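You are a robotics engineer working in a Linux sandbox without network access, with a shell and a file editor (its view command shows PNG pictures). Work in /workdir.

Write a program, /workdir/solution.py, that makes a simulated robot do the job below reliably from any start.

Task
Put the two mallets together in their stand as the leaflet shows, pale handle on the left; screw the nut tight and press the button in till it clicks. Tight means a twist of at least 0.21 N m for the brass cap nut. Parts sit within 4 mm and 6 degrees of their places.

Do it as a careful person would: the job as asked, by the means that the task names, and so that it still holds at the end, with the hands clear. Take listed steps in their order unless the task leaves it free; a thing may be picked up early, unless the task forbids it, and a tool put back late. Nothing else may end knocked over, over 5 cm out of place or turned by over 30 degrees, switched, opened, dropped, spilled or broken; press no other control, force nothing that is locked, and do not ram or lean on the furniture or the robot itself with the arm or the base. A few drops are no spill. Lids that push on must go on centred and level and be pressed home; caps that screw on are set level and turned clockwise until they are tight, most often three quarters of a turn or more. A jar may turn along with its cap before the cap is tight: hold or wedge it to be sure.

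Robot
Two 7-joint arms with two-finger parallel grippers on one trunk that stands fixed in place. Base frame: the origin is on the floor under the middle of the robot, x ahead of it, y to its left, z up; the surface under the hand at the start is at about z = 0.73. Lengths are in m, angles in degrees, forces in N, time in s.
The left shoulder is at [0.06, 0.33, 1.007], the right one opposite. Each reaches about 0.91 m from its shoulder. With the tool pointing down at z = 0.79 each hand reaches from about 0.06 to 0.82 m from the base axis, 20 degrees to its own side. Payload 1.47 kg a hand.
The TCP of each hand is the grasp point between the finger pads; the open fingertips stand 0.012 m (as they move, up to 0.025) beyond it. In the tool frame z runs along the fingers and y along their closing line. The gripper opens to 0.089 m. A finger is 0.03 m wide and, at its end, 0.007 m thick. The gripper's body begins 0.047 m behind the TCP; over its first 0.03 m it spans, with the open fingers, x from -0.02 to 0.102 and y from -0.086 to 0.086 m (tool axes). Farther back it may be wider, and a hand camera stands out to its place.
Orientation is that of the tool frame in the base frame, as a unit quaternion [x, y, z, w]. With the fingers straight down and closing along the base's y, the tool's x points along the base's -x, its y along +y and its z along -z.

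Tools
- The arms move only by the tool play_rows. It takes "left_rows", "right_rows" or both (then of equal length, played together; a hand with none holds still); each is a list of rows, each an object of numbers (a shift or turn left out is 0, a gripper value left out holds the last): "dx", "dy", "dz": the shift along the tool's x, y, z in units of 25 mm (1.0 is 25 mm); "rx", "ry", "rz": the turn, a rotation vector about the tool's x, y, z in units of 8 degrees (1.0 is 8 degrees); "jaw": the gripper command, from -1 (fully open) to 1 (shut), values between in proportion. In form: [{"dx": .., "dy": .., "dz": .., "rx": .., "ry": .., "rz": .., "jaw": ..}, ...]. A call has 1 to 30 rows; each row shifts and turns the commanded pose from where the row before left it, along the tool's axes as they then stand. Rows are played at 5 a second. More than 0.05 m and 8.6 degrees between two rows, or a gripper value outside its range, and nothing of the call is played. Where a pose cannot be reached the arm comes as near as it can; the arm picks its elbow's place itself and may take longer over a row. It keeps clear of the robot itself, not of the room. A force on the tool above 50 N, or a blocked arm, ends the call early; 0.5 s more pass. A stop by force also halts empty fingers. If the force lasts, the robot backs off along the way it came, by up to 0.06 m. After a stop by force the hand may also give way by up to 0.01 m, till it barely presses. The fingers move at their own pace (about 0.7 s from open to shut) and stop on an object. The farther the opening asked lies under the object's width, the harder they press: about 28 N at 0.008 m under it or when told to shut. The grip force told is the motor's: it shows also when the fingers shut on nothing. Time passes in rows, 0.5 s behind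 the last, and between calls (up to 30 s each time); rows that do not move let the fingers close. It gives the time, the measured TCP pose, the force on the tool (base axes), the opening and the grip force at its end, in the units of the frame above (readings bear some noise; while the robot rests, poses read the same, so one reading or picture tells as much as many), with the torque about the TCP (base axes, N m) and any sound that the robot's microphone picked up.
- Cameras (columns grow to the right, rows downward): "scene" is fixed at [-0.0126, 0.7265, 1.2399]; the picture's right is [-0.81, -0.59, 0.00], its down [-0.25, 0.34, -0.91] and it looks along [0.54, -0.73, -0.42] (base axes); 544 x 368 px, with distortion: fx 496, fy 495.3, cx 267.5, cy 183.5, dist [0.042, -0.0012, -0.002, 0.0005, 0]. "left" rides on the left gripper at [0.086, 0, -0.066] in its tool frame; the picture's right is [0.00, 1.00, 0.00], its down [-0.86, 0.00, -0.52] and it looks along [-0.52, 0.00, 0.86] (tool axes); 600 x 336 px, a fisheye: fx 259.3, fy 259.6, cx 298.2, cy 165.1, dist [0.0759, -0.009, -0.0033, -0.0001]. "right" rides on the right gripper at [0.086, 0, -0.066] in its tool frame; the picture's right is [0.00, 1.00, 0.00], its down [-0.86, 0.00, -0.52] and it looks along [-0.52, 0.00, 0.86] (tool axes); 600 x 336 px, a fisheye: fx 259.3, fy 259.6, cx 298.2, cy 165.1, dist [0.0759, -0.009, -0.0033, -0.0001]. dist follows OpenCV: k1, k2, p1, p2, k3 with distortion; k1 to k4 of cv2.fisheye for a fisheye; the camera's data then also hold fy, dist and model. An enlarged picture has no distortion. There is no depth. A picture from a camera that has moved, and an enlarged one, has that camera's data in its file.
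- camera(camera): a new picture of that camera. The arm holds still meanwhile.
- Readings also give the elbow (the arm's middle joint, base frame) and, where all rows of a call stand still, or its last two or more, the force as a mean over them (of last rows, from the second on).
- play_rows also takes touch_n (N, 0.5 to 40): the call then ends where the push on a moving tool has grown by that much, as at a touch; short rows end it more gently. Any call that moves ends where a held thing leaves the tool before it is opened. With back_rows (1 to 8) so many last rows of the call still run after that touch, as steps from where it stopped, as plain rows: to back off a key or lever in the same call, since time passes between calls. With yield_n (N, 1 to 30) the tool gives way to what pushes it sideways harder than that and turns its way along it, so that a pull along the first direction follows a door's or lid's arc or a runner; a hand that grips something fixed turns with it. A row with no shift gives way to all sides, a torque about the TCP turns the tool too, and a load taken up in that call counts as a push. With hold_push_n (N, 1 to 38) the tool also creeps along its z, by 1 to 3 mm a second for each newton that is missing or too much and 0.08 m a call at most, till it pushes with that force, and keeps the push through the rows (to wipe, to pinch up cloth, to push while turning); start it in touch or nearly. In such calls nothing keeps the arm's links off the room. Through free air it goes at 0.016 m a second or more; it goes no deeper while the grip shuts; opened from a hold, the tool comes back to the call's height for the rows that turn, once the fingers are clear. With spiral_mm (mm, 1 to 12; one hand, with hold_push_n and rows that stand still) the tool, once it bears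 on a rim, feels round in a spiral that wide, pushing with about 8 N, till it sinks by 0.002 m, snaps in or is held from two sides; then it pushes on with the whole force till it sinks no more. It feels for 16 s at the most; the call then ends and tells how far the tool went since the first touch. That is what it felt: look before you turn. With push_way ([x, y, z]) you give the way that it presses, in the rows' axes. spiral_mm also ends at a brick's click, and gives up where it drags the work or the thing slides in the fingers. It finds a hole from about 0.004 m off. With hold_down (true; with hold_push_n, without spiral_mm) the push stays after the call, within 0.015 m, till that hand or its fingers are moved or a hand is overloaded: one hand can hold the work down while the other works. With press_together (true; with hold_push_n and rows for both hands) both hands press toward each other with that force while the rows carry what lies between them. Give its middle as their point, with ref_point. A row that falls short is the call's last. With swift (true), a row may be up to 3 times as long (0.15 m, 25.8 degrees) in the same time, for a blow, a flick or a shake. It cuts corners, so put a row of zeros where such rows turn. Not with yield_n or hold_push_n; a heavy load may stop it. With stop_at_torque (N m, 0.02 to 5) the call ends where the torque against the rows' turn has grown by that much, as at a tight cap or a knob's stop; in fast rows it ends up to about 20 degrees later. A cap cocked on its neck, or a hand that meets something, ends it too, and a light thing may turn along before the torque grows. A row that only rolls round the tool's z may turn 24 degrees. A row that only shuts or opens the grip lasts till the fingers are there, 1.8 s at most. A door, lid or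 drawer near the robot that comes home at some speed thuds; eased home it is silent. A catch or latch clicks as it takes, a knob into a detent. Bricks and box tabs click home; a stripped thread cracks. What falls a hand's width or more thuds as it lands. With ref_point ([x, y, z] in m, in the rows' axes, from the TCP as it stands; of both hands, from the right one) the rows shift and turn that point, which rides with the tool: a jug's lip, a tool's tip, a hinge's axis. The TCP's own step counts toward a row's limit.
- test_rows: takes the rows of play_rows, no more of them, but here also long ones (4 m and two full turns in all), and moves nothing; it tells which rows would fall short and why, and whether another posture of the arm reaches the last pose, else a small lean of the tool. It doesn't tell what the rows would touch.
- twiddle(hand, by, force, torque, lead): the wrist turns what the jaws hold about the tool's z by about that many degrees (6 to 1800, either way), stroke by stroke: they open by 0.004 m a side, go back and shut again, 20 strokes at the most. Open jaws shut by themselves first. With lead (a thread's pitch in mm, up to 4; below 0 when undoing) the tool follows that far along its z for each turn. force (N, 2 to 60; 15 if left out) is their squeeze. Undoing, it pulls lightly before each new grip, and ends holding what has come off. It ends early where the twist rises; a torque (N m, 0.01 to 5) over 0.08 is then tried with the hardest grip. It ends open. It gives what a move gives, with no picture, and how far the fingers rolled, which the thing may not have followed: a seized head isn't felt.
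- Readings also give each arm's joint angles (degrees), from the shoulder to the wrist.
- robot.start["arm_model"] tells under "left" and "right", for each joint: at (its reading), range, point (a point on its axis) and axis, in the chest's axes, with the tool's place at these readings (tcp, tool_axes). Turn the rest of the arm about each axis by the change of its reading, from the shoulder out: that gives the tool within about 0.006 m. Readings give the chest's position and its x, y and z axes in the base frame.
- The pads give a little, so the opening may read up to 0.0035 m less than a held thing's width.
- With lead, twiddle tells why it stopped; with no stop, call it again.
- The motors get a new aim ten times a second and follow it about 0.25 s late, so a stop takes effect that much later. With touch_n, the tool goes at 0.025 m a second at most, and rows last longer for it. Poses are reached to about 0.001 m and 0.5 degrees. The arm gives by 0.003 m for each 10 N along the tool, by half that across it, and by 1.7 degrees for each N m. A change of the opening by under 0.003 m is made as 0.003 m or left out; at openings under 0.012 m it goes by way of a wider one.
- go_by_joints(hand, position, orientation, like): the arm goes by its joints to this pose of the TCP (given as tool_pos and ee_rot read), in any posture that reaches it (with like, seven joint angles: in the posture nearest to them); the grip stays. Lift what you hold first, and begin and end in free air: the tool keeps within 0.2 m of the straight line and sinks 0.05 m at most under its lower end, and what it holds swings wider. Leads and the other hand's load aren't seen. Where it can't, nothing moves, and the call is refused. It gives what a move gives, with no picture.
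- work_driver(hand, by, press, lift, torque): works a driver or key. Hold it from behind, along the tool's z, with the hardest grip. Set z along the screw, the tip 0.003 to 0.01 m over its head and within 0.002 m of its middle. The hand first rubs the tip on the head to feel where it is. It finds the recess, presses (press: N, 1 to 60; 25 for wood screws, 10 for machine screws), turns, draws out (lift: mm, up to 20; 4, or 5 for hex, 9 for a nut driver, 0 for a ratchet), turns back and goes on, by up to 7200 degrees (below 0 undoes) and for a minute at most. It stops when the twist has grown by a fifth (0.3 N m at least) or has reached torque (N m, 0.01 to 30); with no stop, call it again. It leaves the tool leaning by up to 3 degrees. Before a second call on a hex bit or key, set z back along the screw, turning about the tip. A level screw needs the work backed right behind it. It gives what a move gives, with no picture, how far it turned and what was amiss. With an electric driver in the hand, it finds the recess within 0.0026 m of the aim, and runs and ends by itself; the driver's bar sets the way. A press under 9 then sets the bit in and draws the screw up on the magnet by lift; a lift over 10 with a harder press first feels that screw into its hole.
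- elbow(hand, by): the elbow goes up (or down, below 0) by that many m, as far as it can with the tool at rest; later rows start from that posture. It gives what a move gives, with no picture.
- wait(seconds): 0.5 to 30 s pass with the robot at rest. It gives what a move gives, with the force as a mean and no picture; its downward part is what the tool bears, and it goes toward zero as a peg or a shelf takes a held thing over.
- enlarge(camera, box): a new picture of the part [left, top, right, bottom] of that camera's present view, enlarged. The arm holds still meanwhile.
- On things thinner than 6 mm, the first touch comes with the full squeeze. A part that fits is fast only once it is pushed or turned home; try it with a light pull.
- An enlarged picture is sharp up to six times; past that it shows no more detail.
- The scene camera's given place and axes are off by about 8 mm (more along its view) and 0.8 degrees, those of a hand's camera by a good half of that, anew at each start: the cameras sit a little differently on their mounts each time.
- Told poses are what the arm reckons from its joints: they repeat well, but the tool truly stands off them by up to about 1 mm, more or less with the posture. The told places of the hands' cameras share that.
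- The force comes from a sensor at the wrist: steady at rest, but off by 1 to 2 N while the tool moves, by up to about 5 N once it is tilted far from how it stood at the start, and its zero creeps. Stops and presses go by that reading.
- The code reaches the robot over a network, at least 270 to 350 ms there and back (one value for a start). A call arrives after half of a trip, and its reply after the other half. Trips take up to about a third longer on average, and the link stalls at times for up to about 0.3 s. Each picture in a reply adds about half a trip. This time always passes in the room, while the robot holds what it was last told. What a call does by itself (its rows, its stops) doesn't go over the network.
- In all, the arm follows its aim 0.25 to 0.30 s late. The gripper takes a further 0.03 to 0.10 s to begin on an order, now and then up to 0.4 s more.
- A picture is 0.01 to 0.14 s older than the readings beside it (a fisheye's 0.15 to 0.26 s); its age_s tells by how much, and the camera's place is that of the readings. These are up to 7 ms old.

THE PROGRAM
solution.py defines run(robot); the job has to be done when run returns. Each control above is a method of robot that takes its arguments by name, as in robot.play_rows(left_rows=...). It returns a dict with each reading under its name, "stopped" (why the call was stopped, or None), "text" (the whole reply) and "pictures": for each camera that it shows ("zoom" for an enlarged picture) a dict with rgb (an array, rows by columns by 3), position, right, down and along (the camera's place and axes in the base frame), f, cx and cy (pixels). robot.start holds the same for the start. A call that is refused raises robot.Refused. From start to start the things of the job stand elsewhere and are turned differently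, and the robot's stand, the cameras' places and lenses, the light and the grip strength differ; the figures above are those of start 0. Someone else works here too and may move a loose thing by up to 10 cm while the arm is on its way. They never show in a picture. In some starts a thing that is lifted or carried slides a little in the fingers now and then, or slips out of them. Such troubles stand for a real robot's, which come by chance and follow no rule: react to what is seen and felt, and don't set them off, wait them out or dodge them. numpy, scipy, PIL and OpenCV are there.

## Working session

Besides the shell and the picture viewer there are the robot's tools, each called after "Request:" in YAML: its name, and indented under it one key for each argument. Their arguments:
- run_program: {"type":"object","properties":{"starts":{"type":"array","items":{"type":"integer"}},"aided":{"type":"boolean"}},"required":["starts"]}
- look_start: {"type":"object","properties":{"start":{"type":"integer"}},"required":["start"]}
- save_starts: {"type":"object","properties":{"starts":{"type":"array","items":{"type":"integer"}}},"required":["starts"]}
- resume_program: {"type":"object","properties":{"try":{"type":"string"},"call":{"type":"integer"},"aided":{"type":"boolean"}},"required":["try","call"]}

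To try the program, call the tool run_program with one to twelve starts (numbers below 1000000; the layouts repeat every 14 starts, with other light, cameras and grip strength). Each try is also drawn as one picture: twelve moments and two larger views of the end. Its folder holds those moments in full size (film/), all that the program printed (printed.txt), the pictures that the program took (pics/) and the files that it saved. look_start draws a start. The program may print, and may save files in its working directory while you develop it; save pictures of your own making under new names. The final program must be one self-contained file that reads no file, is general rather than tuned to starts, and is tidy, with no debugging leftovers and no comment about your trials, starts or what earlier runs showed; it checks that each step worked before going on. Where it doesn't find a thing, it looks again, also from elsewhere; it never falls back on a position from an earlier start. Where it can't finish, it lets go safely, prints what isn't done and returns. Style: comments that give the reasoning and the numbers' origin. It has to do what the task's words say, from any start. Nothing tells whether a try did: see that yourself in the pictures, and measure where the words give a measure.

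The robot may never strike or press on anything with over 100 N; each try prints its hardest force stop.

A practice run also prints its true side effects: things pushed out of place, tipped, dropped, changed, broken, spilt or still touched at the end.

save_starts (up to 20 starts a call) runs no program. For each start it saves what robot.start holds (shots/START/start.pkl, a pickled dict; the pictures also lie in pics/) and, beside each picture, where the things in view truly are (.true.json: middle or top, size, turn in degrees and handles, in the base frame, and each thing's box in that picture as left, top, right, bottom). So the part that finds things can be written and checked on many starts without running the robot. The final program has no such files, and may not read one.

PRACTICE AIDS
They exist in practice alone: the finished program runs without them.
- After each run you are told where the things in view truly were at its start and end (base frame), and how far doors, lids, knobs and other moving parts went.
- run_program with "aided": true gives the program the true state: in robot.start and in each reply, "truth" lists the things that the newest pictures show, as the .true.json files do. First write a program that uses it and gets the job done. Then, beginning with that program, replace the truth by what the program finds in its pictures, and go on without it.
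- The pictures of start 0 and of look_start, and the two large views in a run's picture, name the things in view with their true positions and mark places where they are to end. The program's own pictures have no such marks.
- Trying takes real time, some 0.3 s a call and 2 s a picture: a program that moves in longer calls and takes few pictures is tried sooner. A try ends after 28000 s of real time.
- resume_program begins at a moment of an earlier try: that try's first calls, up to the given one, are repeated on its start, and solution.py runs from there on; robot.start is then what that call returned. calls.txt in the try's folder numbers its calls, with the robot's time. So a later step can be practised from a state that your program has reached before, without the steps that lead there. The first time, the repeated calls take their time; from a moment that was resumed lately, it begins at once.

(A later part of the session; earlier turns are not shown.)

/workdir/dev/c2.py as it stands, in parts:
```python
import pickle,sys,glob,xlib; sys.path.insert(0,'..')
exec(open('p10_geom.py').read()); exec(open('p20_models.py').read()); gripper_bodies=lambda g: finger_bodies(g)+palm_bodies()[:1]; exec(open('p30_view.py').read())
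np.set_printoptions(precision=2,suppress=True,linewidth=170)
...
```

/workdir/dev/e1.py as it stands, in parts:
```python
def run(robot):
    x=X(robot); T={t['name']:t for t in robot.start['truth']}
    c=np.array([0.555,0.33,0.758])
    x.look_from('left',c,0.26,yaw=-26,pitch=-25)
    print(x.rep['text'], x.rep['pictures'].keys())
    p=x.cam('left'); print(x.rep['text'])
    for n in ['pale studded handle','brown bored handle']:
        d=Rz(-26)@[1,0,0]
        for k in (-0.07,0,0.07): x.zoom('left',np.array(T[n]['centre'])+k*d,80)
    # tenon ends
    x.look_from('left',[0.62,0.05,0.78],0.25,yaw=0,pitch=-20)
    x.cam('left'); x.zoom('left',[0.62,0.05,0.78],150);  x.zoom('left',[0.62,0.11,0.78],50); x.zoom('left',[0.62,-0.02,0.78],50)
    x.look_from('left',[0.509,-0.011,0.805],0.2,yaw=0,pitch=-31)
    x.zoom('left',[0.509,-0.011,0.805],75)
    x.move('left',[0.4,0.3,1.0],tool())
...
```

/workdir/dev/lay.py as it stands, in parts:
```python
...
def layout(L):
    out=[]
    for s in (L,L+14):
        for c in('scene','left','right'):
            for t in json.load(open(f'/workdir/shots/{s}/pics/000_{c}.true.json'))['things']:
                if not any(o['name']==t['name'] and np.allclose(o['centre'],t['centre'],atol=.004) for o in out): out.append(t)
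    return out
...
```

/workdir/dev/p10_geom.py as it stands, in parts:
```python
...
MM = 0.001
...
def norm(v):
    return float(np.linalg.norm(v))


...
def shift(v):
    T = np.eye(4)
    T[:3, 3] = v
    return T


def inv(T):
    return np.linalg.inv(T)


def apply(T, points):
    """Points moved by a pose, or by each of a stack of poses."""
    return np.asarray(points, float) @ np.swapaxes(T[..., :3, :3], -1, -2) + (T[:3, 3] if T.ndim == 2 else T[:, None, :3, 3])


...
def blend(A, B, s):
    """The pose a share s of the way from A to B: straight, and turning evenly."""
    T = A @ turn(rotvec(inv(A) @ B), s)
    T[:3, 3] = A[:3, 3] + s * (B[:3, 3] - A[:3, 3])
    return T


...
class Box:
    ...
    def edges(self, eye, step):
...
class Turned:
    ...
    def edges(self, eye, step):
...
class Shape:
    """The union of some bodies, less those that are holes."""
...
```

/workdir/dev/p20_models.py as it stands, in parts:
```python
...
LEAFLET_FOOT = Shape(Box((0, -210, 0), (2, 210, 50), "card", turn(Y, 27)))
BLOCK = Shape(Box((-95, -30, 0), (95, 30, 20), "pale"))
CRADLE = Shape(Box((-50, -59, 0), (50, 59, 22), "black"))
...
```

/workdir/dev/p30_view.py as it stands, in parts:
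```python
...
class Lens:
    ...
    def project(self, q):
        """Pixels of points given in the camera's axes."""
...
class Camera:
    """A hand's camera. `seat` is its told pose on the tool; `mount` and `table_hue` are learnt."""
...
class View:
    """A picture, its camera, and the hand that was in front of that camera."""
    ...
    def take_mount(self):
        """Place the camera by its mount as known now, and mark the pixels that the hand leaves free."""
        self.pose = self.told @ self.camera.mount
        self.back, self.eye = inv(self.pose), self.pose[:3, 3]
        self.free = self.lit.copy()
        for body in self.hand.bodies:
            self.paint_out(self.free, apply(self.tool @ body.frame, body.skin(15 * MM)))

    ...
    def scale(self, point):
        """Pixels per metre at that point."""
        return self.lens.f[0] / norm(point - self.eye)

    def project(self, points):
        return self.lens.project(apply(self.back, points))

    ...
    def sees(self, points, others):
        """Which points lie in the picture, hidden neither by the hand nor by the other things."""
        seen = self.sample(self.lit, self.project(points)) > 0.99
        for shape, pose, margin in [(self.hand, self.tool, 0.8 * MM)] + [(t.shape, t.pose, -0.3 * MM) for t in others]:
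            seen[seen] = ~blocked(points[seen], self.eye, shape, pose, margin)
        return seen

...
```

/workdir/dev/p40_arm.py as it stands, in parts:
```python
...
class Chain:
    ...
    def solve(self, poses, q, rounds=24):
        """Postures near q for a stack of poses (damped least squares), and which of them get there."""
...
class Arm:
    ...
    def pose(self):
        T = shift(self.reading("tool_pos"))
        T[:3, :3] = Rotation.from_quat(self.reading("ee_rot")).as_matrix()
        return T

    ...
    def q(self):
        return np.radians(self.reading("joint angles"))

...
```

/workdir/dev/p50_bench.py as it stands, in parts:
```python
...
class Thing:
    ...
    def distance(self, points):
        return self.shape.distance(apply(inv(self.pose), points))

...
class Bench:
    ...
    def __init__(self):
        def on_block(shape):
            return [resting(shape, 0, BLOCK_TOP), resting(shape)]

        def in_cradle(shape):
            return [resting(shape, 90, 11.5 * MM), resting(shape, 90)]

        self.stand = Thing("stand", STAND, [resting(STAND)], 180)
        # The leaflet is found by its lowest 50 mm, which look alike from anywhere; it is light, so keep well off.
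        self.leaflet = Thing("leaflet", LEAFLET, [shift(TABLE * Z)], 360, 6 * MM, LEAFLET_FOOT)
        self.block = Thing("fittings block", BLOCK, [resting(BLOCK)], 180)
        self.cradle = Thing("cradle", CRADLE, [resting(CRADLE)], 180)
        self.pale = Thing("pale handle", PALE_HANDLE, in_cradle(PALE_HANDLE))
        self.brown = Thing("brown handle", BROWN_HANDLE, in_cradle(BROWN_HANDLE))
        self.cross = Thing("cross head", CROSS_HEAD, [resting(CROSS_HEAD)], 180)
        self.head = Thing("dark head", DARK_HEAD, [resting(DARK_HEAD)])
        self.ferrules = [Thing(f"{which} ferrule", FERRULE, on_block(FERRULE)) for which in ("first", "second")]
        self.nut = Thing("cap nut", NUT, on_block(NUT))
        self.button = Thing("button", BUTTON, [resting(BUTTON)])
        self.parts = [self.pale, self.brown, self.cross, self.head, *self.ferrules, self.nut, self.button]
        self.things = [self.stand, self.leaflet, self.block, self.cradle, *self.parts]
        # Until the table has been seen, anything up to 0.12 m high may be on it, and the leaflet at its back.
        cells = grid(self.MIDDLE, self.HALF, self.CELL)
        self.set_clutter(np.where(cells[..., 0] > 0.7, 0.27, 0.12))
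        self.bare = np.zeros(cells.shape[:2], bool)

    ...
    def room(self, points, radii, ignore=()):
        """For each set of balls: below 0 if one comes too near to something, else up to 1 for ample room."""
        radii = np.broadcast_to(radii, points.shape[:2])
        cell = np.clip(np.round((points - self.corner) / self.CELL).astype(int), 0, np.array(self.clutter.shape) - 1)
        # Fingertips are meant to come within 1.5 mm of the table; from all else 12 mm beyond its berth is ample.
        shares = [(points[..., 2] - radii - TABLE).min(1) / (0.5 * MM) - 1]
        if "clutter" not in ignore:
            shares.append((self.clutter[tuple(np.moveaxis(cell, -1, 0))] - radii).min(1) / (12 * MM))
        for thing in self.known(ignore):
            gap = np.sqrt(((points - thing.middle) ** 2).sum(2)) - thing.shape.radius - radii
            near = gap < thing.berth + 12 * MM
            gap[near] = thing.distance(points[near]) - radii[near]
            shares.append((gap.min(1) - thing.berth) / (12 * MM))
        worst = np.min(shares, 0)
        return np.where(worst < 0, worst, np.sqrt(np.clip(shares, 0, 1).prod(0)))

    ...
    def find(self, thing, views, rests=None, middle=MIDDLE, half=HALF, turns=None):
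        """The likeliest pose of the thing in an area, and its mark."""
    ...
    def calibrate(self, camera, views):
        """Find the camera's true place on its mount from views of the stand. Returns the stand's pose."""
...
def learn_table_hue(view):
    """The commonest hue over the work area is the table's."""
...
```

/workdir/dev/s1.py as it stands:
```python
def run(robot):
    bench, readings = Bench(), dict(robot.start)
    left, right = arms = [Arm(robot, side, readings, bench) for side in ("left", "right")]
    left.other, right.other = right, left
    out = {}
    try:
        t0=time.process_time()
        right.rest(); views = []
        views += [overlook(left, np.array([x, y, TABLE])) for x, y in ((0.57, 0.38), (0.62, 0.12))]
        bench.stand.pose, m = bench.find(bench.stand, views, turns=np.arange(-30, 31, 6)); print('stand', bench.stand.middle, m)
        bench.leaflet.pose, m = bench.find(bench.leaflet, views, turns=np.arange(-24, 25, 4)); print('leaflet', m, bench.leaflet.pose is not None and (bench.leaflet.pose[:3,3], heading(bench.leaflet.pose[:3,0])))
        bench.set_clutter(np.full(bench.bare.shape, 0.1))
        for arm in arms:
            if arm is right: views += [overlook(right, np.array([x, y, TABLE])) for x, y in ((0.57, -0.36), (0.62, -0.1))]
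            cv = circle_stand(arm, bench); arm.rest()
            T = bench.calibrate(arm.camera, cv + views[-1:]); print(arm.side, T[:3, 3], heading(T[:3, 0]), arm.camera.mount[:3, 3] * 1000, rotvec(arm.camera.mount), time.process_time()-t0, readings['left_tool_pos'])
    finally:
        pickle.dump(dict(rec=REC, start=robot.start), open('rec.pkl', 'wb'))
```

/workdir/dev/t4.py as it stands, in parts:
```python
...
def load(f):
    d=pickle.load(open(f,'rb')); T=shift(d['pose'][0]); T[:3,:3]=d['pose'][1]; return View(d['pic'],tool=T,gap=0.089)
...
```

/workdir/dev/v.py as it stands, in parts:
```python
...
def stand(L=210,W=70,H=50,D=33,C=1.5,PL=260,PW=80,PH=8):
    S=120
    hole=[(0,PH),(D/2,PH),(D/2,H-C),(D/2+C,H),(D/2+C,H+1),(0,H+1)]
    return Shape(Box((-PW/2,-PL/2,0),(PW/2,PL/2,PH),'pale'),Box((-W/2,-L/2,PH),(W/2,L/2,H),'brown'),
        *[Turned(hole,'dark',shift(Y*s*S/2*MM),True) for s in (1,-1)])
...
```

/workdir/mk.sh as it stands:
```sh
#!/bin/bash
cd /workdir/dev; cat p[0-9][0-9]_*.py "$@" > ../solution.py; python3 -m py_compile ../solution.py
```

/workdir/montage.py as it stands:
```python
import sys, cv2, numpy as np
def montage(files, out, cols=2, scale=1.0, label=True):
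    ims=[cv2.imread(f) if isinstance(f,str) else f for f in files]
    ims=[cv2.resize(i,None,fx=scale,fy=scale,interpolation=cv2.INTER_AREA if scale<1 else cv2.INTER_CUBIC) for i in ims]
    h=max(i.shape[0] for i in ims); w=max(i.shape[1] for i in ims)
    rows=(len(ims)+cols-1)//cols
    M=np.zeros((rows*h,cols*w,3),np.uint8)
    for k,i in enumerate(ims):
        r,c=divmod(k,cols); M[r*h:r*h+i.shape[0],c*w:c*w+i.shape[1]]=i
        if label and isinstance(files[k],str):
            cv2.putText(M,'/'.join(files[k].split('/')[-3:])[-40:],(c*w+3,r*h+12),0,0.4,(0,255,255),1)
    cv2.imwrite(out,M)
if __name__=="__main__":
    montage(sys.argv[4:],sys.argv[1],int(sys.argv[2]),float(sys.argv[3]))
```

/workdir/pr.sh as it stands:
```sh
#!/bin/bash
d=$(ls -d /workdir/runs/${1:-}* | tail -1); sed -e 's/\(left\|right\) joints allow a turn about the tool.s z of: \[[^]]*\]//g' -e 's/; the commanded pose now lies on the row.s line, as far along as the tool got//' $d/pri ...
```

View /workdir/m.png

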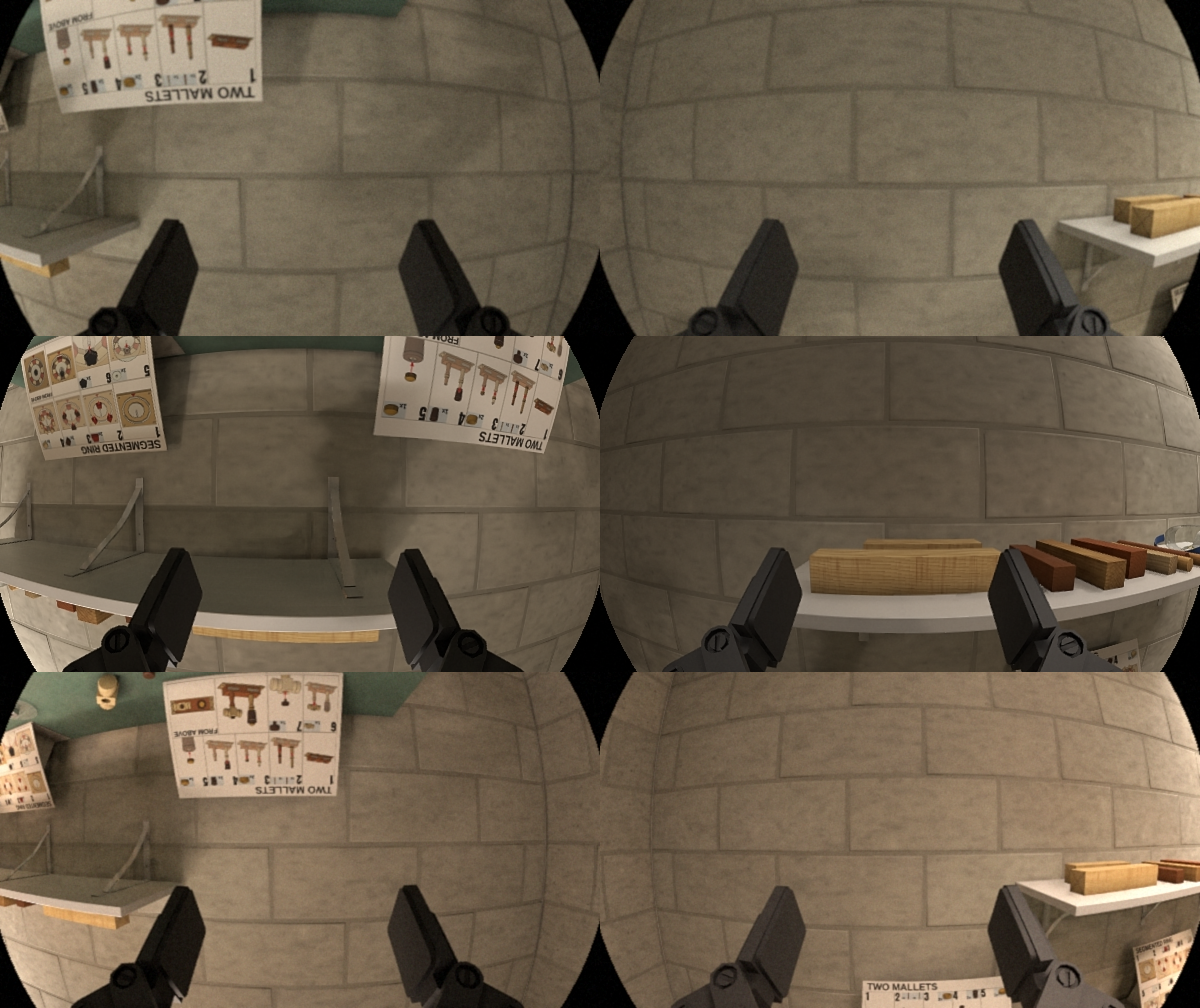

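```bash
cd /workdir; cat > dev/t11.py <<'EOF'
import pickle,sys,cv2,numpy as np
def ray(p,uv):
    K=np.array([[p['f'],0,p['cx']],[0,p['fy'],p['cy']],[0,0,1.]]); q=cv2.fisheye.undistortPoints(np.array([[uv]],float),K,np.array(p['dist']))[0,0]
    d=np.array(p['right'])*q[0]+np.array(p['down'])*q[1]+np.array(p['along']); return np.array(p['position']),d/np.linalg.norm(d)
def tri(rs):
    A=sum(np.eye(3)-np.outer(d,d) for o,d in rs); b=sum((np.eye(3)-np.outer(d,d))@o for o,d in rs); return np.linalg.solve(A,b).round(3)
F=pickle.load(open('/workdir/runs/016_start10/rec.pkl','rb'))['full']
print('front-left',tri([ray(F[0],(72,258)),ray(F[1],(555,262))]),'back-left',tri([ray(F[0],(139,222)),ray(F[1],(457,224)),ray(F[2],(387,223))]),'front',tri([ray(F[2],(300,284)),ray(F[3],(298,288))]))
o,d=ray(F[2],(333,141)); print('bracket low',o+d*(0.92-o[0])/d[0])
F=pickle.load(open('/workdir/runs/016_start12/rec.pkl','rb'))['full']
print('front-left',tri([ray(F[0],(122,914-672)),ray(F[1],(479,911-672))]),'back-left',tri([ray(F[0],(175,882-672)),ray(F[1],(415,884-672))]))
EOF
python3 dev/t11.py
```

```text
front-left [ 0.648 -0.073  1.249] back-left [ 0.937 -0.098  1.242] front [ 0.663 -0.299  1.247]
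bracket low [ 0.92       -0.22541326  1.04713201]
front-left [ 0.798 -0.054  1.254] back-left [ 1.149 -0.089  1.248]
```

```bash
cd /workdir/dev; python3 - <<'EOF'
import re
s=open('p50_bench.py').read()
s=s.replace('''        if "clutter" not in ignore:
''','''        # Until the stand is found, take the wall to be as near as it can be: right behind the searched area.
        at_stand = points - (self.MIDDLE - 0.07 * X + 0.17 * Y if self.stand.pose is None else self.stand.pose[:3, 3])
        shares += [(box.distance(apply(box.back, at_stand)) - radii).min(1) / (30 * MM) for box in WALL_AND_SHELF]
        if "clutter" not in ignore:
''')
open('p50_bench.py','w').write(s)
s=open('p20_models.py').read()
s=s.replace('''BLOCK = Shape(''','''# The wall behind the bench, the shelf on it with its load, and the shelf's brackets, all from the stand's foot
# and with 15 mm to spare.
WALL_AND_SHELF = [Box((345, -2000, 0), (900, 2000, 2000)), Box((60, -2000, 490), (400, -180, 620)),
                  Box((200, -2000, 390), (400, -280, 500))]
BLOCK = Shape(''')
open('p20_models.py','w').write(s)
EOF
cat > off.py <<'EOF'
# offline harness: rebuild the survey of a recorded run
import sys,glob,pickle,time; sys.path.insert(0,'/workdir'); sys.path.insert(0,'/workdir/dev')
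import numpy as np
ns={}
exec(''.join(open(f).read() for f in sorted(glob.glob('/workdir/dev/p[0-9][0-9]_*.py'))),ns)
globals().update({k:v for k,v in ns.items() if not k.startswith('__')})
from lay import layout
from montage import montage
np.set_printoptions(precision=4, suppress=True, linewidth=170)
def load(path):
    d=pickle.load(open(path,'rb')); st=d['start']; cams={}
    for side in('left','right'):
        T=shift(st[side+'_tool_pos']); T[:3,:3]=Rotation.from_quat(st[side+'_ee_rot']).as_matrix()
        cams[side]=Camera(st['pictures'][side],T); cams[side].side=side
    views=[View(r['pic'],cams[r['side']],r['tool'],r['gap']) for r in d['rec']]
    return d,cams,views
def survey(L):
    d,cams,views=load(glob.glob(f'/workdir/runs/01[45]_start{L}/rec.pkl')[0]); b=Bench()
    learn_table_hue(views[0]); learn_table_hue(views[5])
    b.stand.pose,m=b.find(b.stand,views[:2],turns=np.arange(-30,31,6))
    Ts=[b.calibrate(cams['left'],views[2:5]+views[1:2]),b.calibrate(cams['right'],views[7:10]+views[6:7])]
    for v in views: v.take_mount()
    b.stand.pose=blend(*Ts,.5)
    return d,cams,views,b
def cached(L):
    import os
    f=f'/workdir/dev/cache/{L}.pkl'
    if not os.path.exists(f):
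        d,cams,views,b=survey(L); pickle.dump(({k:(c.mount,c.table_hue) for k,c in cams.items()},b.stand.pose),open(f,'wb')); return d,cams,views,b
    d,cams,views=load(glob.glob(f'/workdir/runs/01[45]_start{L}/rec.pkl')[0]); b=Bench(); m,b.stand.pose=pickle.load(open(f,'rb'))
    for k,c in cams.items(): c.mount,c.table_hue=m[k]
    for v in views: v.take_mount()
    return d,cams,views,b
NAMES={'pale studded handle':'pale','brown bored handle':'brown','dark tapered head':'head','pale cross head':'cross','brass cap nut':'nut','dark wooden button':'button','fittings block':'block','handle cradle':'cradle'}
def draw(view,things,col=(0,255,0)):
    im=np.ascontiguousarray(view.smooth[...,::-1].astype(np.uint8))
    for t in things:
        if t.pose is None: continue
        p,_=t.shape.edges(apply(inv(t.pose),view.eye),2.5/view.scale(t.middle)); P=apply(t.pose,p); P=P[view.sees(P,[])]
        for u in np.round(view.project(P)).astype(int):
            if 0<=u[0]<im.shape[1] and 0<=u[1]<im.shape[0]: im[u[1],u[0]]=col
    return im
EOF
mkdir -p cache; cat > t12.py <<'EOF'
from off import *
for L in map(int,sys.argv[1:]):
    d,cams,views,b=cached(L); t0=time.time(); tr=layout(L); over=[views[i] for i in (0,1,5,6)]
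    b.leaflet.pose,m=b.find(b.leaflet,over,turns=np.arange(-24,25,4)); line=[f'L{L} leaf {m:.2f}']
    for t in [b.block,b.cradle,*b.parts]:
        t.pose,m=b.find(t,over)
        c=[np.array(x['centre']) for x in tr if (NAMES.get(x['name']) and getattr(b,NAMES[x['name']]) is t) or (x['name']=='brass ferrule' and t in b.ferrules)]
        e=min(norm((t.middle-k)[:2]) for k in c)*1000 if t.pose is not None and c else -1
        line.append(f'{t.name.split()[0][:5]} {m:.2f}/{e:.1f}')
    print(' '.join(line),f'{time.time()-t0:.0f}s',flush=True)
    if len(sys.argv)==2: montage([draw(v,b.things) for v in over],'/workdir/m.png',2)
EOF
export OMP_NUM_THREADS=1; (python3 t12.py 0 1 2 3 4 5 6 > /tmp/a.txt 2>&1 & python3 t12.py 7 8 9 11 12 13 > /tmp/b.txt 2>&1; wait); cat /tmp/a.txt /tmp/b.txt
```

```text
L0 leaf 0.98 fitti 1.41/0.3 cradl 0.64/259.1 pale 0.84/12.8 brown 1.33/1.8 cross 1.38/1.1 dark 1.23/0.6 first 1.50/0.8 secon 1.49/0.7 cap 1.50/1.1 butto 1.40/2.0 16s
L1 leaf 1.10 fitti 1.46/0.9 cradl 0.59/233.3 pale 1.06/4.3 brown 1.20/3.4 cross 1.40/0.6 dark 0.00/-1.0 first 1.49/1.5 secon 1.47/1.2 cap 1.55/0.6 butto 1.36/0.6 16s
L2 leaf 1.22 fitti 1.44/1.0 cradl 0.73/446.5 pale 0.86/1.8 brown 1.11/1.2 cross 1.50/0.9 dark 1.22/0.6 first 1.36/0.9 secon 1.35/1.4 cap 1.53/1.4 butto 1.59/0.5 17s
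L3 leaf 1.00 fitti 1.32/1.2 cradl 0.69/408.4 pale 0.90/4.2 brown 1.26/4.6 cross 1.35/0.5 dark 1.25/1.3 first 1.37/1.2 secon 1.34/1.3 cap 1.54/1.7 butto 1.63/1.0 16s
L4 leaf 1.09 fitti 1.28/7.2 cradl 0.69/468.8 pale 1.14/4.5 brown 1.42/1.5 cross 1.37/0.6 dark 1.11/0.5 first 1.31/0.7 secon 1.26/0.7 cap 1.35/0.5 butto 1.44/0.8 16s
L5 leaf 1.07 fitti 1.35/0.6 cradl 0.93/428.8 pale 1.00/2.9 brown 1.19/1.0 cross 1.31/0.9 dark 1.23/0.7 first 1.27/0.4 secon 1.21/0.9 cap 1.32/0.3 butto 1.61/0.3 16s
L6 leaf 1.08 fitti 1.50/0.5 cradl 0.72/444.9 pale 0.80/2.5 brown 0.90/2.6 cross 1.45/1.0 dark 1.28/0.7 first 1.27/1.2 secon 1.19/1.7 cap 1.64/1.2 butto 0.98/1.9 19s
L7 leaf 1.07 fitti 1.37/1.4 cradl 0.65/242.7 pale 0.90/5.3 brown 1.06/4.0 cross 1.32/0.9 dark 1.22/0.6 first 1.41/1.5 secon 1.38/1.5 cap 1.28/1.5 butto 1.30/0.5 19s
L8 leaf 1.19 fitti 1.34/0.9 cradl 0.90/440.3 pale 1.22/3.0 brown 1.29/2.4 cross 1.42/0.7 dark 1.22/1.1 first 1.28/0.8 secon 1.23/0.2 cap 1.39/1.3 butto 1.36/0.3 16s
L9 leaf 1.08 fitti 1.40/4.1 cradl 0.66/326.9 pale 0.90/2.4 brown 0.93/3.3 cross 1.41/0.5 dark 1.19/0.2 first 1.54/0.8 secon 1.54/0.7 cap 1.59/0.7 butto 1.49/0.7 18s
L11 leaf 1.21 fitti 1.35/0.9 cradl 0.70/35.9 pale 1.60/1.0 brown 1.31/3.3 cross 1.42/0.5 dark 1.20/0.6 first 1.40/0.3 secon 1.27/0.8 cap 1.50/0.3 butto 1.44/0.8 15s
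L12 leaf 1.35 fitti 1.53/0.8 cradl 0.58/494.0 pale 1.08/3.2 brown 1.18/1.5 cross 1.40/1.4 dark 1.28/1.2 first 1.38/1.0 secon 1.25/1.4 cap 1.48/0.2 butto 1.36/1.7 16s
L13 leaf 1.09 fitti 1.21/2.2 cradl 0.56/2.6 pale 1.56/1.7 brown 1.58/1.3 cross 1.24/2.6 dark 1.26/0.6 first 1.40/1.2 secon 1.29/2.0 cap 1.49/2.9 butto 1.27/1.0 16s
```

```bash
cd /workdir/dev; export OMP_NUM_THREADS=1; python3 t12.py 1
```

```text
L1 leaf 1.10 fitti 1.46/0.9 cradl 0.59/233.3 pale 1.06/4.3 brown 1.20/3.4 cross 1.40/0.6 dark 0.00/-1.0 first 1.49/1.5 secon 1.47/1.2 cap 1.55/0.6 butto 1.36/0.6 27s
```

View /workdir/m.png

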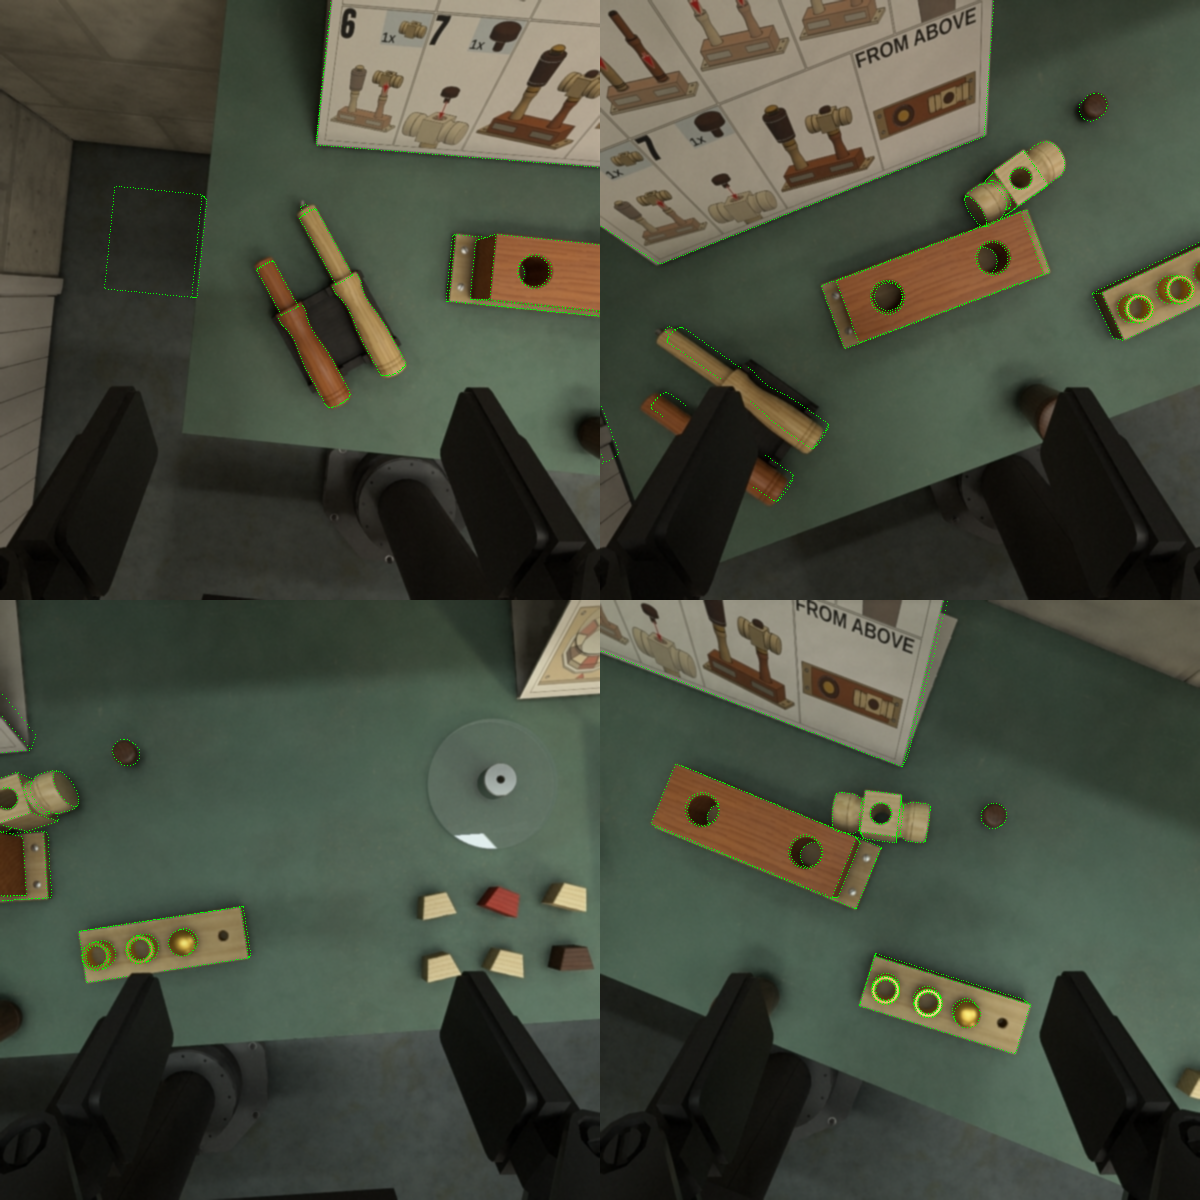

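```bash
cd /workdir; df -h . | tail -1; ls runs/015_start3/pics | head -8; cat dev/e9.py dev/e10.py | cut -c1-260
```

```text
/dev/vda        252G  1.9G   80G   3% /
000_left.json
000_left.png
000_right.json
000_right.png
000_scene.json
000_scene.png
004_zoom.json
004_zoom.png
def one(x,name): return [t for t in x.tr(name) if name in t['name']][0]
def run(robot):
    x=X(robot)
    d=Rz(-26)@[1,0,0]
    x.goto('right',[0.35,-0.3,1.05],tool(0,20,180))
    for name,butt,H in (('brown',[0.4809,0.4055,0.7575],HR),('pale stud',[0.4501,0.3431,0.7575],HL)):
        R=tool(-26,-15,180); G=np.array(butt)+0.145*d; p=gpose(G,R)
        x.goto('left',p+0.12*UP,R); x.grip('left',0.05)
        x.move('left',p,R,step=0.02,say=False)
        x.grip('left',0.0)
        x.move('left',p+0.2*UP,R,step=0.03,say=False)
        R2=tool(-20 if H is HL else -25,75,180); p2=gpose(H+0.145*UP,R2)
        x.goto('left',p2+0.14*UP,R2)
        x.fine('left',p2+0.058*UP,R2); t=one(x,name)
        x.push('left',8,rows=25,yield_n=2)
        x.tr(name)
        x.grip('left',0.05)
        p3,_=x.pose('left'); x.move('left',p3-0.06*R2[:,2],R2,step=0.02,say=False); x.tr(name)
        x.move('left',p3-0.06*R2[:,2]+0.12*UP,R2,say=False)
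    x.goto('left',[0.35,0.3,1.05],tool(0,20,180))
    for F,H,top,th in (([0.5199,-0.1632],HL,0.956,30),([0.5247,-0.2132],HR,0.918,30)):
        R=tool(20,th,180); p=lowgrip(F+[0.7515],R,0.031,0.004)
        x.goto('right',p+0.12*UP,R); x.grip('right',0.042)
        x.fine('right',p,R,step=0.02)
        x.grip('right',0.0); p,_=x.pose('right')
        x.move('right',p+0.27*UP,R,step=0.03,say=False)
        R2=tool(35,th,180); p2=H*[1,1,0]+[0,0,top]+R2@R.T@(p-(F+[0.75]))
        x.goto('right',p2+0.04*UP,R2); x.fine('right',p2+0.008*UP,R2); x.tr('ferrule')
        x.move('right',p2+(0.858-top-0.004)*UP,R2,step=0.005,touch_n=4)
        x.grip('right',0.045); p3,_=x.pose('right');  x.move('right',p3+0.13*UP,R2,step=0.02,say=False); x.tr('ferrule','stud','bored')
    F=np.array([0.5095,-0.0108,0.73]); R=tool(35,30,180); p=gpose(F+0.05*UP,R)
    x.goto('right',p+0.15*UP,R); x.grip('right',0.075); x.fine('right',p,R,step=0.02); x.grip('right',0); p,_=x.pose('right')
    x.move('right',p+0.25*UP,R,step=0.03); p2=HL*[1,1,0]+[0,0,0.956]+p-F
    x.fine('right',p2+0.02*UP,R); t=one(x,'tapered'); e=(HL-t['centre'])*[1,1,0]; p2=p2+e
    x.fine('right',p2+0.005*UP,R); x.tr('tapered')
    x.move('right',p2-0.09*UP,R,step=0.005,touch_n=5); t=one(x,'tapered')
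    if t['centre'][2]>0.915: x.push('right',8,rows=25,yield_n=2); x.tr('tapered')
    x.grip('right',0.07); p3,_=x.pose('right');  x.move('right',p3+0.13*UP,R,step=0.02); x.tr('tapered','stud'); x.move('right',p3+0.13*UP+[-0.1,-0.2,0],R)
    F=[0.5293,-0.260]; R=tool(20,0,180); p=np.array(F+[0.7515+tipz(0.029)])
    x.goto('right',p+0.2*UP,R); x.grip('right',0.042); x.fine('right',p,R,step=0.03); x.grip('right',0); p,_=x.pose('right')
    x.move('right',p+0.06*UP,R); q=np.array([0.46,0.03,p[2]-0.02])
    x.move('right',q+0.08*UP,R); x.fine('right',q+0.005*UP,R); x.move('right',q-0.004*UP,R,touch_n=3,step=0.003); x.grip('right',0.045); x.move('right',q+0.15*UP,R)
    N=one(x,'nut')['centre']
    x.goto('right',[0.35,-0.3,1.05],tool(0,20,180)); x.grip('right',0.06)
    R=tool(-30,0,180); p=np.array(N[:2]+[0.733+tipz(0.029)])
    x.goto('left',p+0.3*UP,R); x.grip('left',0.042); x.fine('left',p,R,step=0.03); x.grip('left',0); p,_=x.pose('left')
    x.move('left',[p[0],p[1],1.05],R); x.move('left',[0.5,0.25,1.05],R); x.tr('nut')
    R2=tool(25,77,180); g=gpose(HL+0.09*UP,R2,0.01)
    x.goto('right',g-0.13*R2[:,2]+0.1*UP,R2); x.move('right',g-0.06*R2[:,2],R2); x.fine('right',g,R2,step=0.015); x.grip('right',0); x.tr('stud')
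    t=np.array([0.625,0.13,0.956+0.005+p[2]-0.73])
    x.move('left',t+0.03*UP,R); x.fine('left',t,R); x.tr('nut','stud')
    x.move('left',t-0.015*UP,R,step=0.002,touch_n=3); x.tr('nut','stud'); x.zoom('scene',t-0.04*UP,45)
    for i in range(4):
        r=x.call('twiddle',hand='left',by=900,force=15,torque=0.3,lead=1.25); x.show('left'); x.show('right'); print(r['time_s'],r['stopped'],r['left_joint angles']); x.tr('nut','stud','tapered')
        if 'rolled: 900' not in r['text']: break
    x.zoom('scene',t-0.04*UP,45)
def one(x,name): return [t for t in x.tr(name) if name in t['name']][0]
def run(robot):
    x=X(robot); robot.start['pictures']=pickle.load(open('/workdir/shots/0/start.pkl','rb'))['pictures']
    x.last=x.call('wait',seconds=0.5)
    R=tool(-30,0,180); t=np.array([0.626,0.129,0.9765]); x.tr('nut','stud','tapered')
    for i in range(4):
        x.move('left',t,R,step=0.005)
        r=x.call('twiddle',hand='left',by=540,force=15,torque=0.3,lead=1.25); x.show('left'); x.show('right'); print(r['time_s'],r['stopped'],r['left_joint angles']); x.tr('nut','stud','tapered')
        if 'rolled: 540' not in r['text']: break
    x.zoom('scene',t-0.04*UP,45)
    # own measure of the twist
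    x.move('left',t,R,step=0.005); x.grip('left',0); x.show('left'); x.show('right')
    for k in range(8):
        r=x.call('play_rows',left_rows=[dict(rz=0.4),{},{}]); x.show('left'); print('     R',r['right_moment'],r['right_finger_gap'])
        if abs(r['left_moment'][2])>0.45: break
    x.tr('nut','stud','tapered')
    x.grip('left',0.05); p,R=x.pose('left'); x.move('left',p+0.1*UP,R); x.grip('right',0.06); x.tr('nut','stud','tapered')
    p,R=x.pose('right'); x.move('right',p-0.08*R[:,2],R); x.move('right',p-0.13*R[:,2]+0.12*UP,R)
    x.goto('left',[0.35,0.3,1.05],tool(0,20,180))
    x.goto('right',[0.4,-0.3,1.05],tool(0,20,180)); x.tr('nut','stud','tapered','bored')
    F=np.array([0.691,-0.347,0.73]); R=tool(7,15,180); p=gpose(F+0.023*UP,R,0.006)
    x.goto('right',p+0.15*UP,R); x.grip('right',0.065); x.fine('right',p,R,step=0.02); x.grip('right',0); p,_=x.pose('right')
    x.move('right',p+0.27*UP,R,step=0.03); R2=Rz(83)@R; p2=HR*[1,1,0]+[0,0,0.918]+R2@R.T@(p-F)
    x.goto('right',p2+0.07*UP,R2)
    x.fine('right',p2+0.015*UP,R2); t=one(x,'cross'); e=(HR-t['centre'])*[1,1,0]; p2=p2+e
    x.fine('right',p2+0.005*UP,R2); x.tr('cross'); x.savepic('right',x.zoom('right',p2+0.02*UP,150),'held_c')
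    x.move('right',p2-0.055*UP,R2,step=0.005,touch_n=5); t=one(x,'cross')
    if t['centre'][2]>0.9: x.push('right',8,rows=25,yield_n=2); x.tr('cross')
    x.grip('right',0.065); p3,_=x.pose('right');  x.move('right',p3+0.1*UP,R2,step=0.02); x.tr('cross','bored'); x.savepic('right',x.zoom('right',HR+0.18*UP,100),'top_c')
    x.move('right',p3+0.13*UP+[-0.1,-0.15,0],R2)
    F=np.array([0.452,-0.213,0.73]); R=tool(95,0,180); R=tool(5,0,180); p=F+(0.014+tipz(0.027))*UP
    x.goto('right',p+0.2*UP,R); x.grip('right',0.042); x.fine('right',p,R,step=0.03); x.grip('right',0); p,_=x.pose('right')
    x.move('right',p+0.27*UP,R,step=0.03); R2=tool(45,0,180); p2=HR*[1,1,0]+[0,0,0.918]+R2@R.T@(p-F)
    x.goto('right',p2+0.07*UP,R2)
    x.fine('right',p2+0.01*UP,R2); t=one(x,'button'); e=(HR-t['centre'])*[1,1,0]; p2=p2+e
    x.fine('right',p2+0.004*UP,R2); x.tr('button'); x.savepic('right',x.zoom('right',p2-0.02*UP,100),'held_b')
    x.move('right',p2-0.015*UP,R2,step=0.003,touch_n=4); x.tr('button','bored')
    x.grip('right',0.04); p3,_=x.pose('right');  x.move('right',p3+0.04*UP,R2,step=0.02); x.tr('button','bored'); x.zoom('scene',HR+0.17*UP,45)
    x.grip('right',0.0); x.move('right',p3-0.005*UP,R2,step=0.004,touch_n=3)
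    for n in (8,15,22,30,38):
        r=x.push('right',n,rows=10); x.tr('button','bored')
        if 'click' in r['text']: break
    p3,_=x.pose('right');  x.move('right',p3+0.1*UP,R2,step=0.02); x.zoom('scene',HR+0.17*UP,45); x.tr('button','bored','cross')
```

```bash
cd /workdir; ./pr.sh 011 | cut -c1-330 | tail -22; echo ------; ./pr.sh 012 | cut -c1-300 | tail -24
```

```text
   T pale studded handle [0.626, 0.129, 0.847] -110.0 1 [0.738, 0.957]
   T brass cap nut [0.625, 0.13, 0.964] -85.0 0 [0.956, 0.972]
114 zoom scene [132, 99, 222, 160]
115 left [0.6262, 0.1296, 0.9859] [0.965, -0.264, 0.002, 0.0] F [-0.1, 0.7, 0.5] M [-0.09, -0.02, 0.0] gap 0.0444 0.1 fingers rolled: 900.0 | strokes: 7
115 right [0.6164, 0.1264, 0.8297] [0.763, 0.171, 0.609, -0.138] F [0.3, 1.3, 1.9] M [-0.05, 0.43, 0.13] gap 0.0281 27.8 fingers rolled: 900.0 | strokes: 7
272.9 None [16.2, 25.4, 4.4, 80.2, -2.1, 74.3, -9.9]
   T pale studded handle [0.626, 0.129, 0.848] -110.0 1 [0.739, 0.957]
   T dark tapered head [0.627, 0.129, 0.91] -10.0 1 [0.873, 0.948]
   T brass cap nut [0.627, 0.129, 0.961] 90.0 1 [0.953, 0.97]
117 left [0.6267, 0.1289, 0.9844] [0.964, -0.265, 0.003, 0.0] F [0.1, 0.3, 0.1] M [-0.04, 0.03, 0.0] gap 0.0444 0.1 fingers rolled: 900.0 | strokes: 7
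117 right [0.6163, 0.1264, 0.8298] [0.763, 0.171, 0.608, -0.138] F [0.1, 1.2, 1.9] M [-0.06, 0.44, 0.18] gap 0.0276 27.4 fingers rolled: 900.0 | strokes: 7
335.4 None [14.0, 25.5, 7.4, 80.4, -3.3, 73.9, -9.2]
   T pale studded handle [0.626, 0.129, 0.849] -110.0 1 [0.739, 0.958]
   T dark tapered head [0.627, 0.129, 0.911] -10.0 1 [0.873, 0.949]
   T brass cap nut [0.627, 0.129, 0.959] -90.0 1 [0.951, 0.967]
119 left [0.6271, 0.1283, 0.99] [0.995, -0.096, 0.001, -0.004] F [-0.2, 0.7, 3.3] M [-0.05, -0.03, 0.0] gap 0.0 22.2 fingers rolled: 160.0 | strokes: 2 | stopped: the grip shut on nothing
119 right [0.6162, 0.1263, 0.8292] [0.763, 0.171, 0.608, -0.138] F [-0.3, 0.9, 1.8] M [-0.04, 0.47, 0.15] gap 0.0271 27.2 fingers rolled: 160.0 | strokes: 2 | stopped: the grip shut on nothing
356.3 the grip shut on nothing [16.2, 25.8, 4.8, 78.8, -2.6, 75.4, 10.2]
   T pale studded handle [0.626, 0.129, 0.848] -109.0 1 [0.739, 0.958]
   T dark tapered head [0.627, 0.129, 0.911] -10.0 1 [0.873, 0.948]
   T brass cap nut [0.627, 0.129, 0.958] 107.0 1 [0.95, 0.966]
121 zoom scene [132, 99, 222, 160]
------
73 right [0.6268, 0.0121, 0.9588] [0.924, 0.384, 0.004, -0.002] F [0.2, 0.2, 7.5] M [-0.12, 0.13, 0.0] gap 0.0 21.6 
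   T brown bored handle [0.626, 0.01, 0.828] -114.0 0 [0.738, 0.918]
   T dark wooden button [0.626, 0.011, 0.923] 110.0 0 [0.91, 0.936]
  push 15 {} went [ 0.7  0.3 -5. ] t 505.9
75 right [0.6275, 0.0124, 0.9538] [0.924, 0.383, 0.007, -0.002] F [-0.5, 0.1, 15.7] M [-0.26, 0.22, 0.01] gap 0.0 22.1  | heard: snap
   T brown bored handle [0.626, 0.01, 0.828] -114.0 1 [0.738, 0.919]
   T dark wooden button [0.627, 0.011, 0.918] 110.0 0 [0.905, 0.931]
  push 22 {} went [ 1.2  0.4 -0.1] t 509.3
77 right [0.6287, 0.0128, 0.9537] [0.924, 0.383, 0.01, -0.001] F [-1.6, -0.6, 22.2] M [-0.3, 0.26, 0.0] gap 0.0 22.2 
   T brown bored handle [0.627, 0.011, 0.828] -114.0 1 [0.738, 0.919]
   T dark wooden button [0.628, 0.011, 0.918] 110.0 1 [0.905, 0.931]
  push 30 {} went [ 0.8  0.4 -0.1] t 512.7
79 right [0.6295, 0.0132, 0.9536] [0.923, 0.383, 0.013, -0.001] F [-1.7, -1.0, 30.0] M [-0.34, 0.35, 0.01] gap 0.0 22.2 
   T brown bored handle [0.627, 0.011, 0.828] -114.0 2 [0.737, 0.919]
   T dark wooden button [0.629, 0.012, 0.918] 110.0 1 [0.905, 0.931]
  push 38 {} went [0.6 0.4 0. ] t 516.0
81 right [0.6301, 0.0136, 0.9536] [0.923, 0.383, 0.017, -0.002] F [-2.1, -1.1, 38.2] M [-0.4, 0.44, 0.0] gap 0.0 22.6 
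   T brown bored handle [0.627, 0.011, 0.828] -114.0 2 [0.737, 0.919]
   T dark wooden button [0.63, 0.013, 0.918] 110.0 1 [0.905, 0.931]
83 move right [0.6301 0.0136 1.0536] err [ -2.   -1.4 -32.6] 1.45 F [0.3, 0.9, 1.0] M [-0.11, 0.07, -0.01] gap 0.0 
84 zoom scene [177, 104, 267, 165]
   T brown bored handle [0.624, 0.01, 0.828] -114.0 0 [0.738, 0.918]
   T pale cross head [0.624, 0.01, 0.895] -90.0 0 [0.872, 0.918]
   T dark wooden button [0.624, 0.009, 0.918] 110.0 0 [0.905, 0.93]
```

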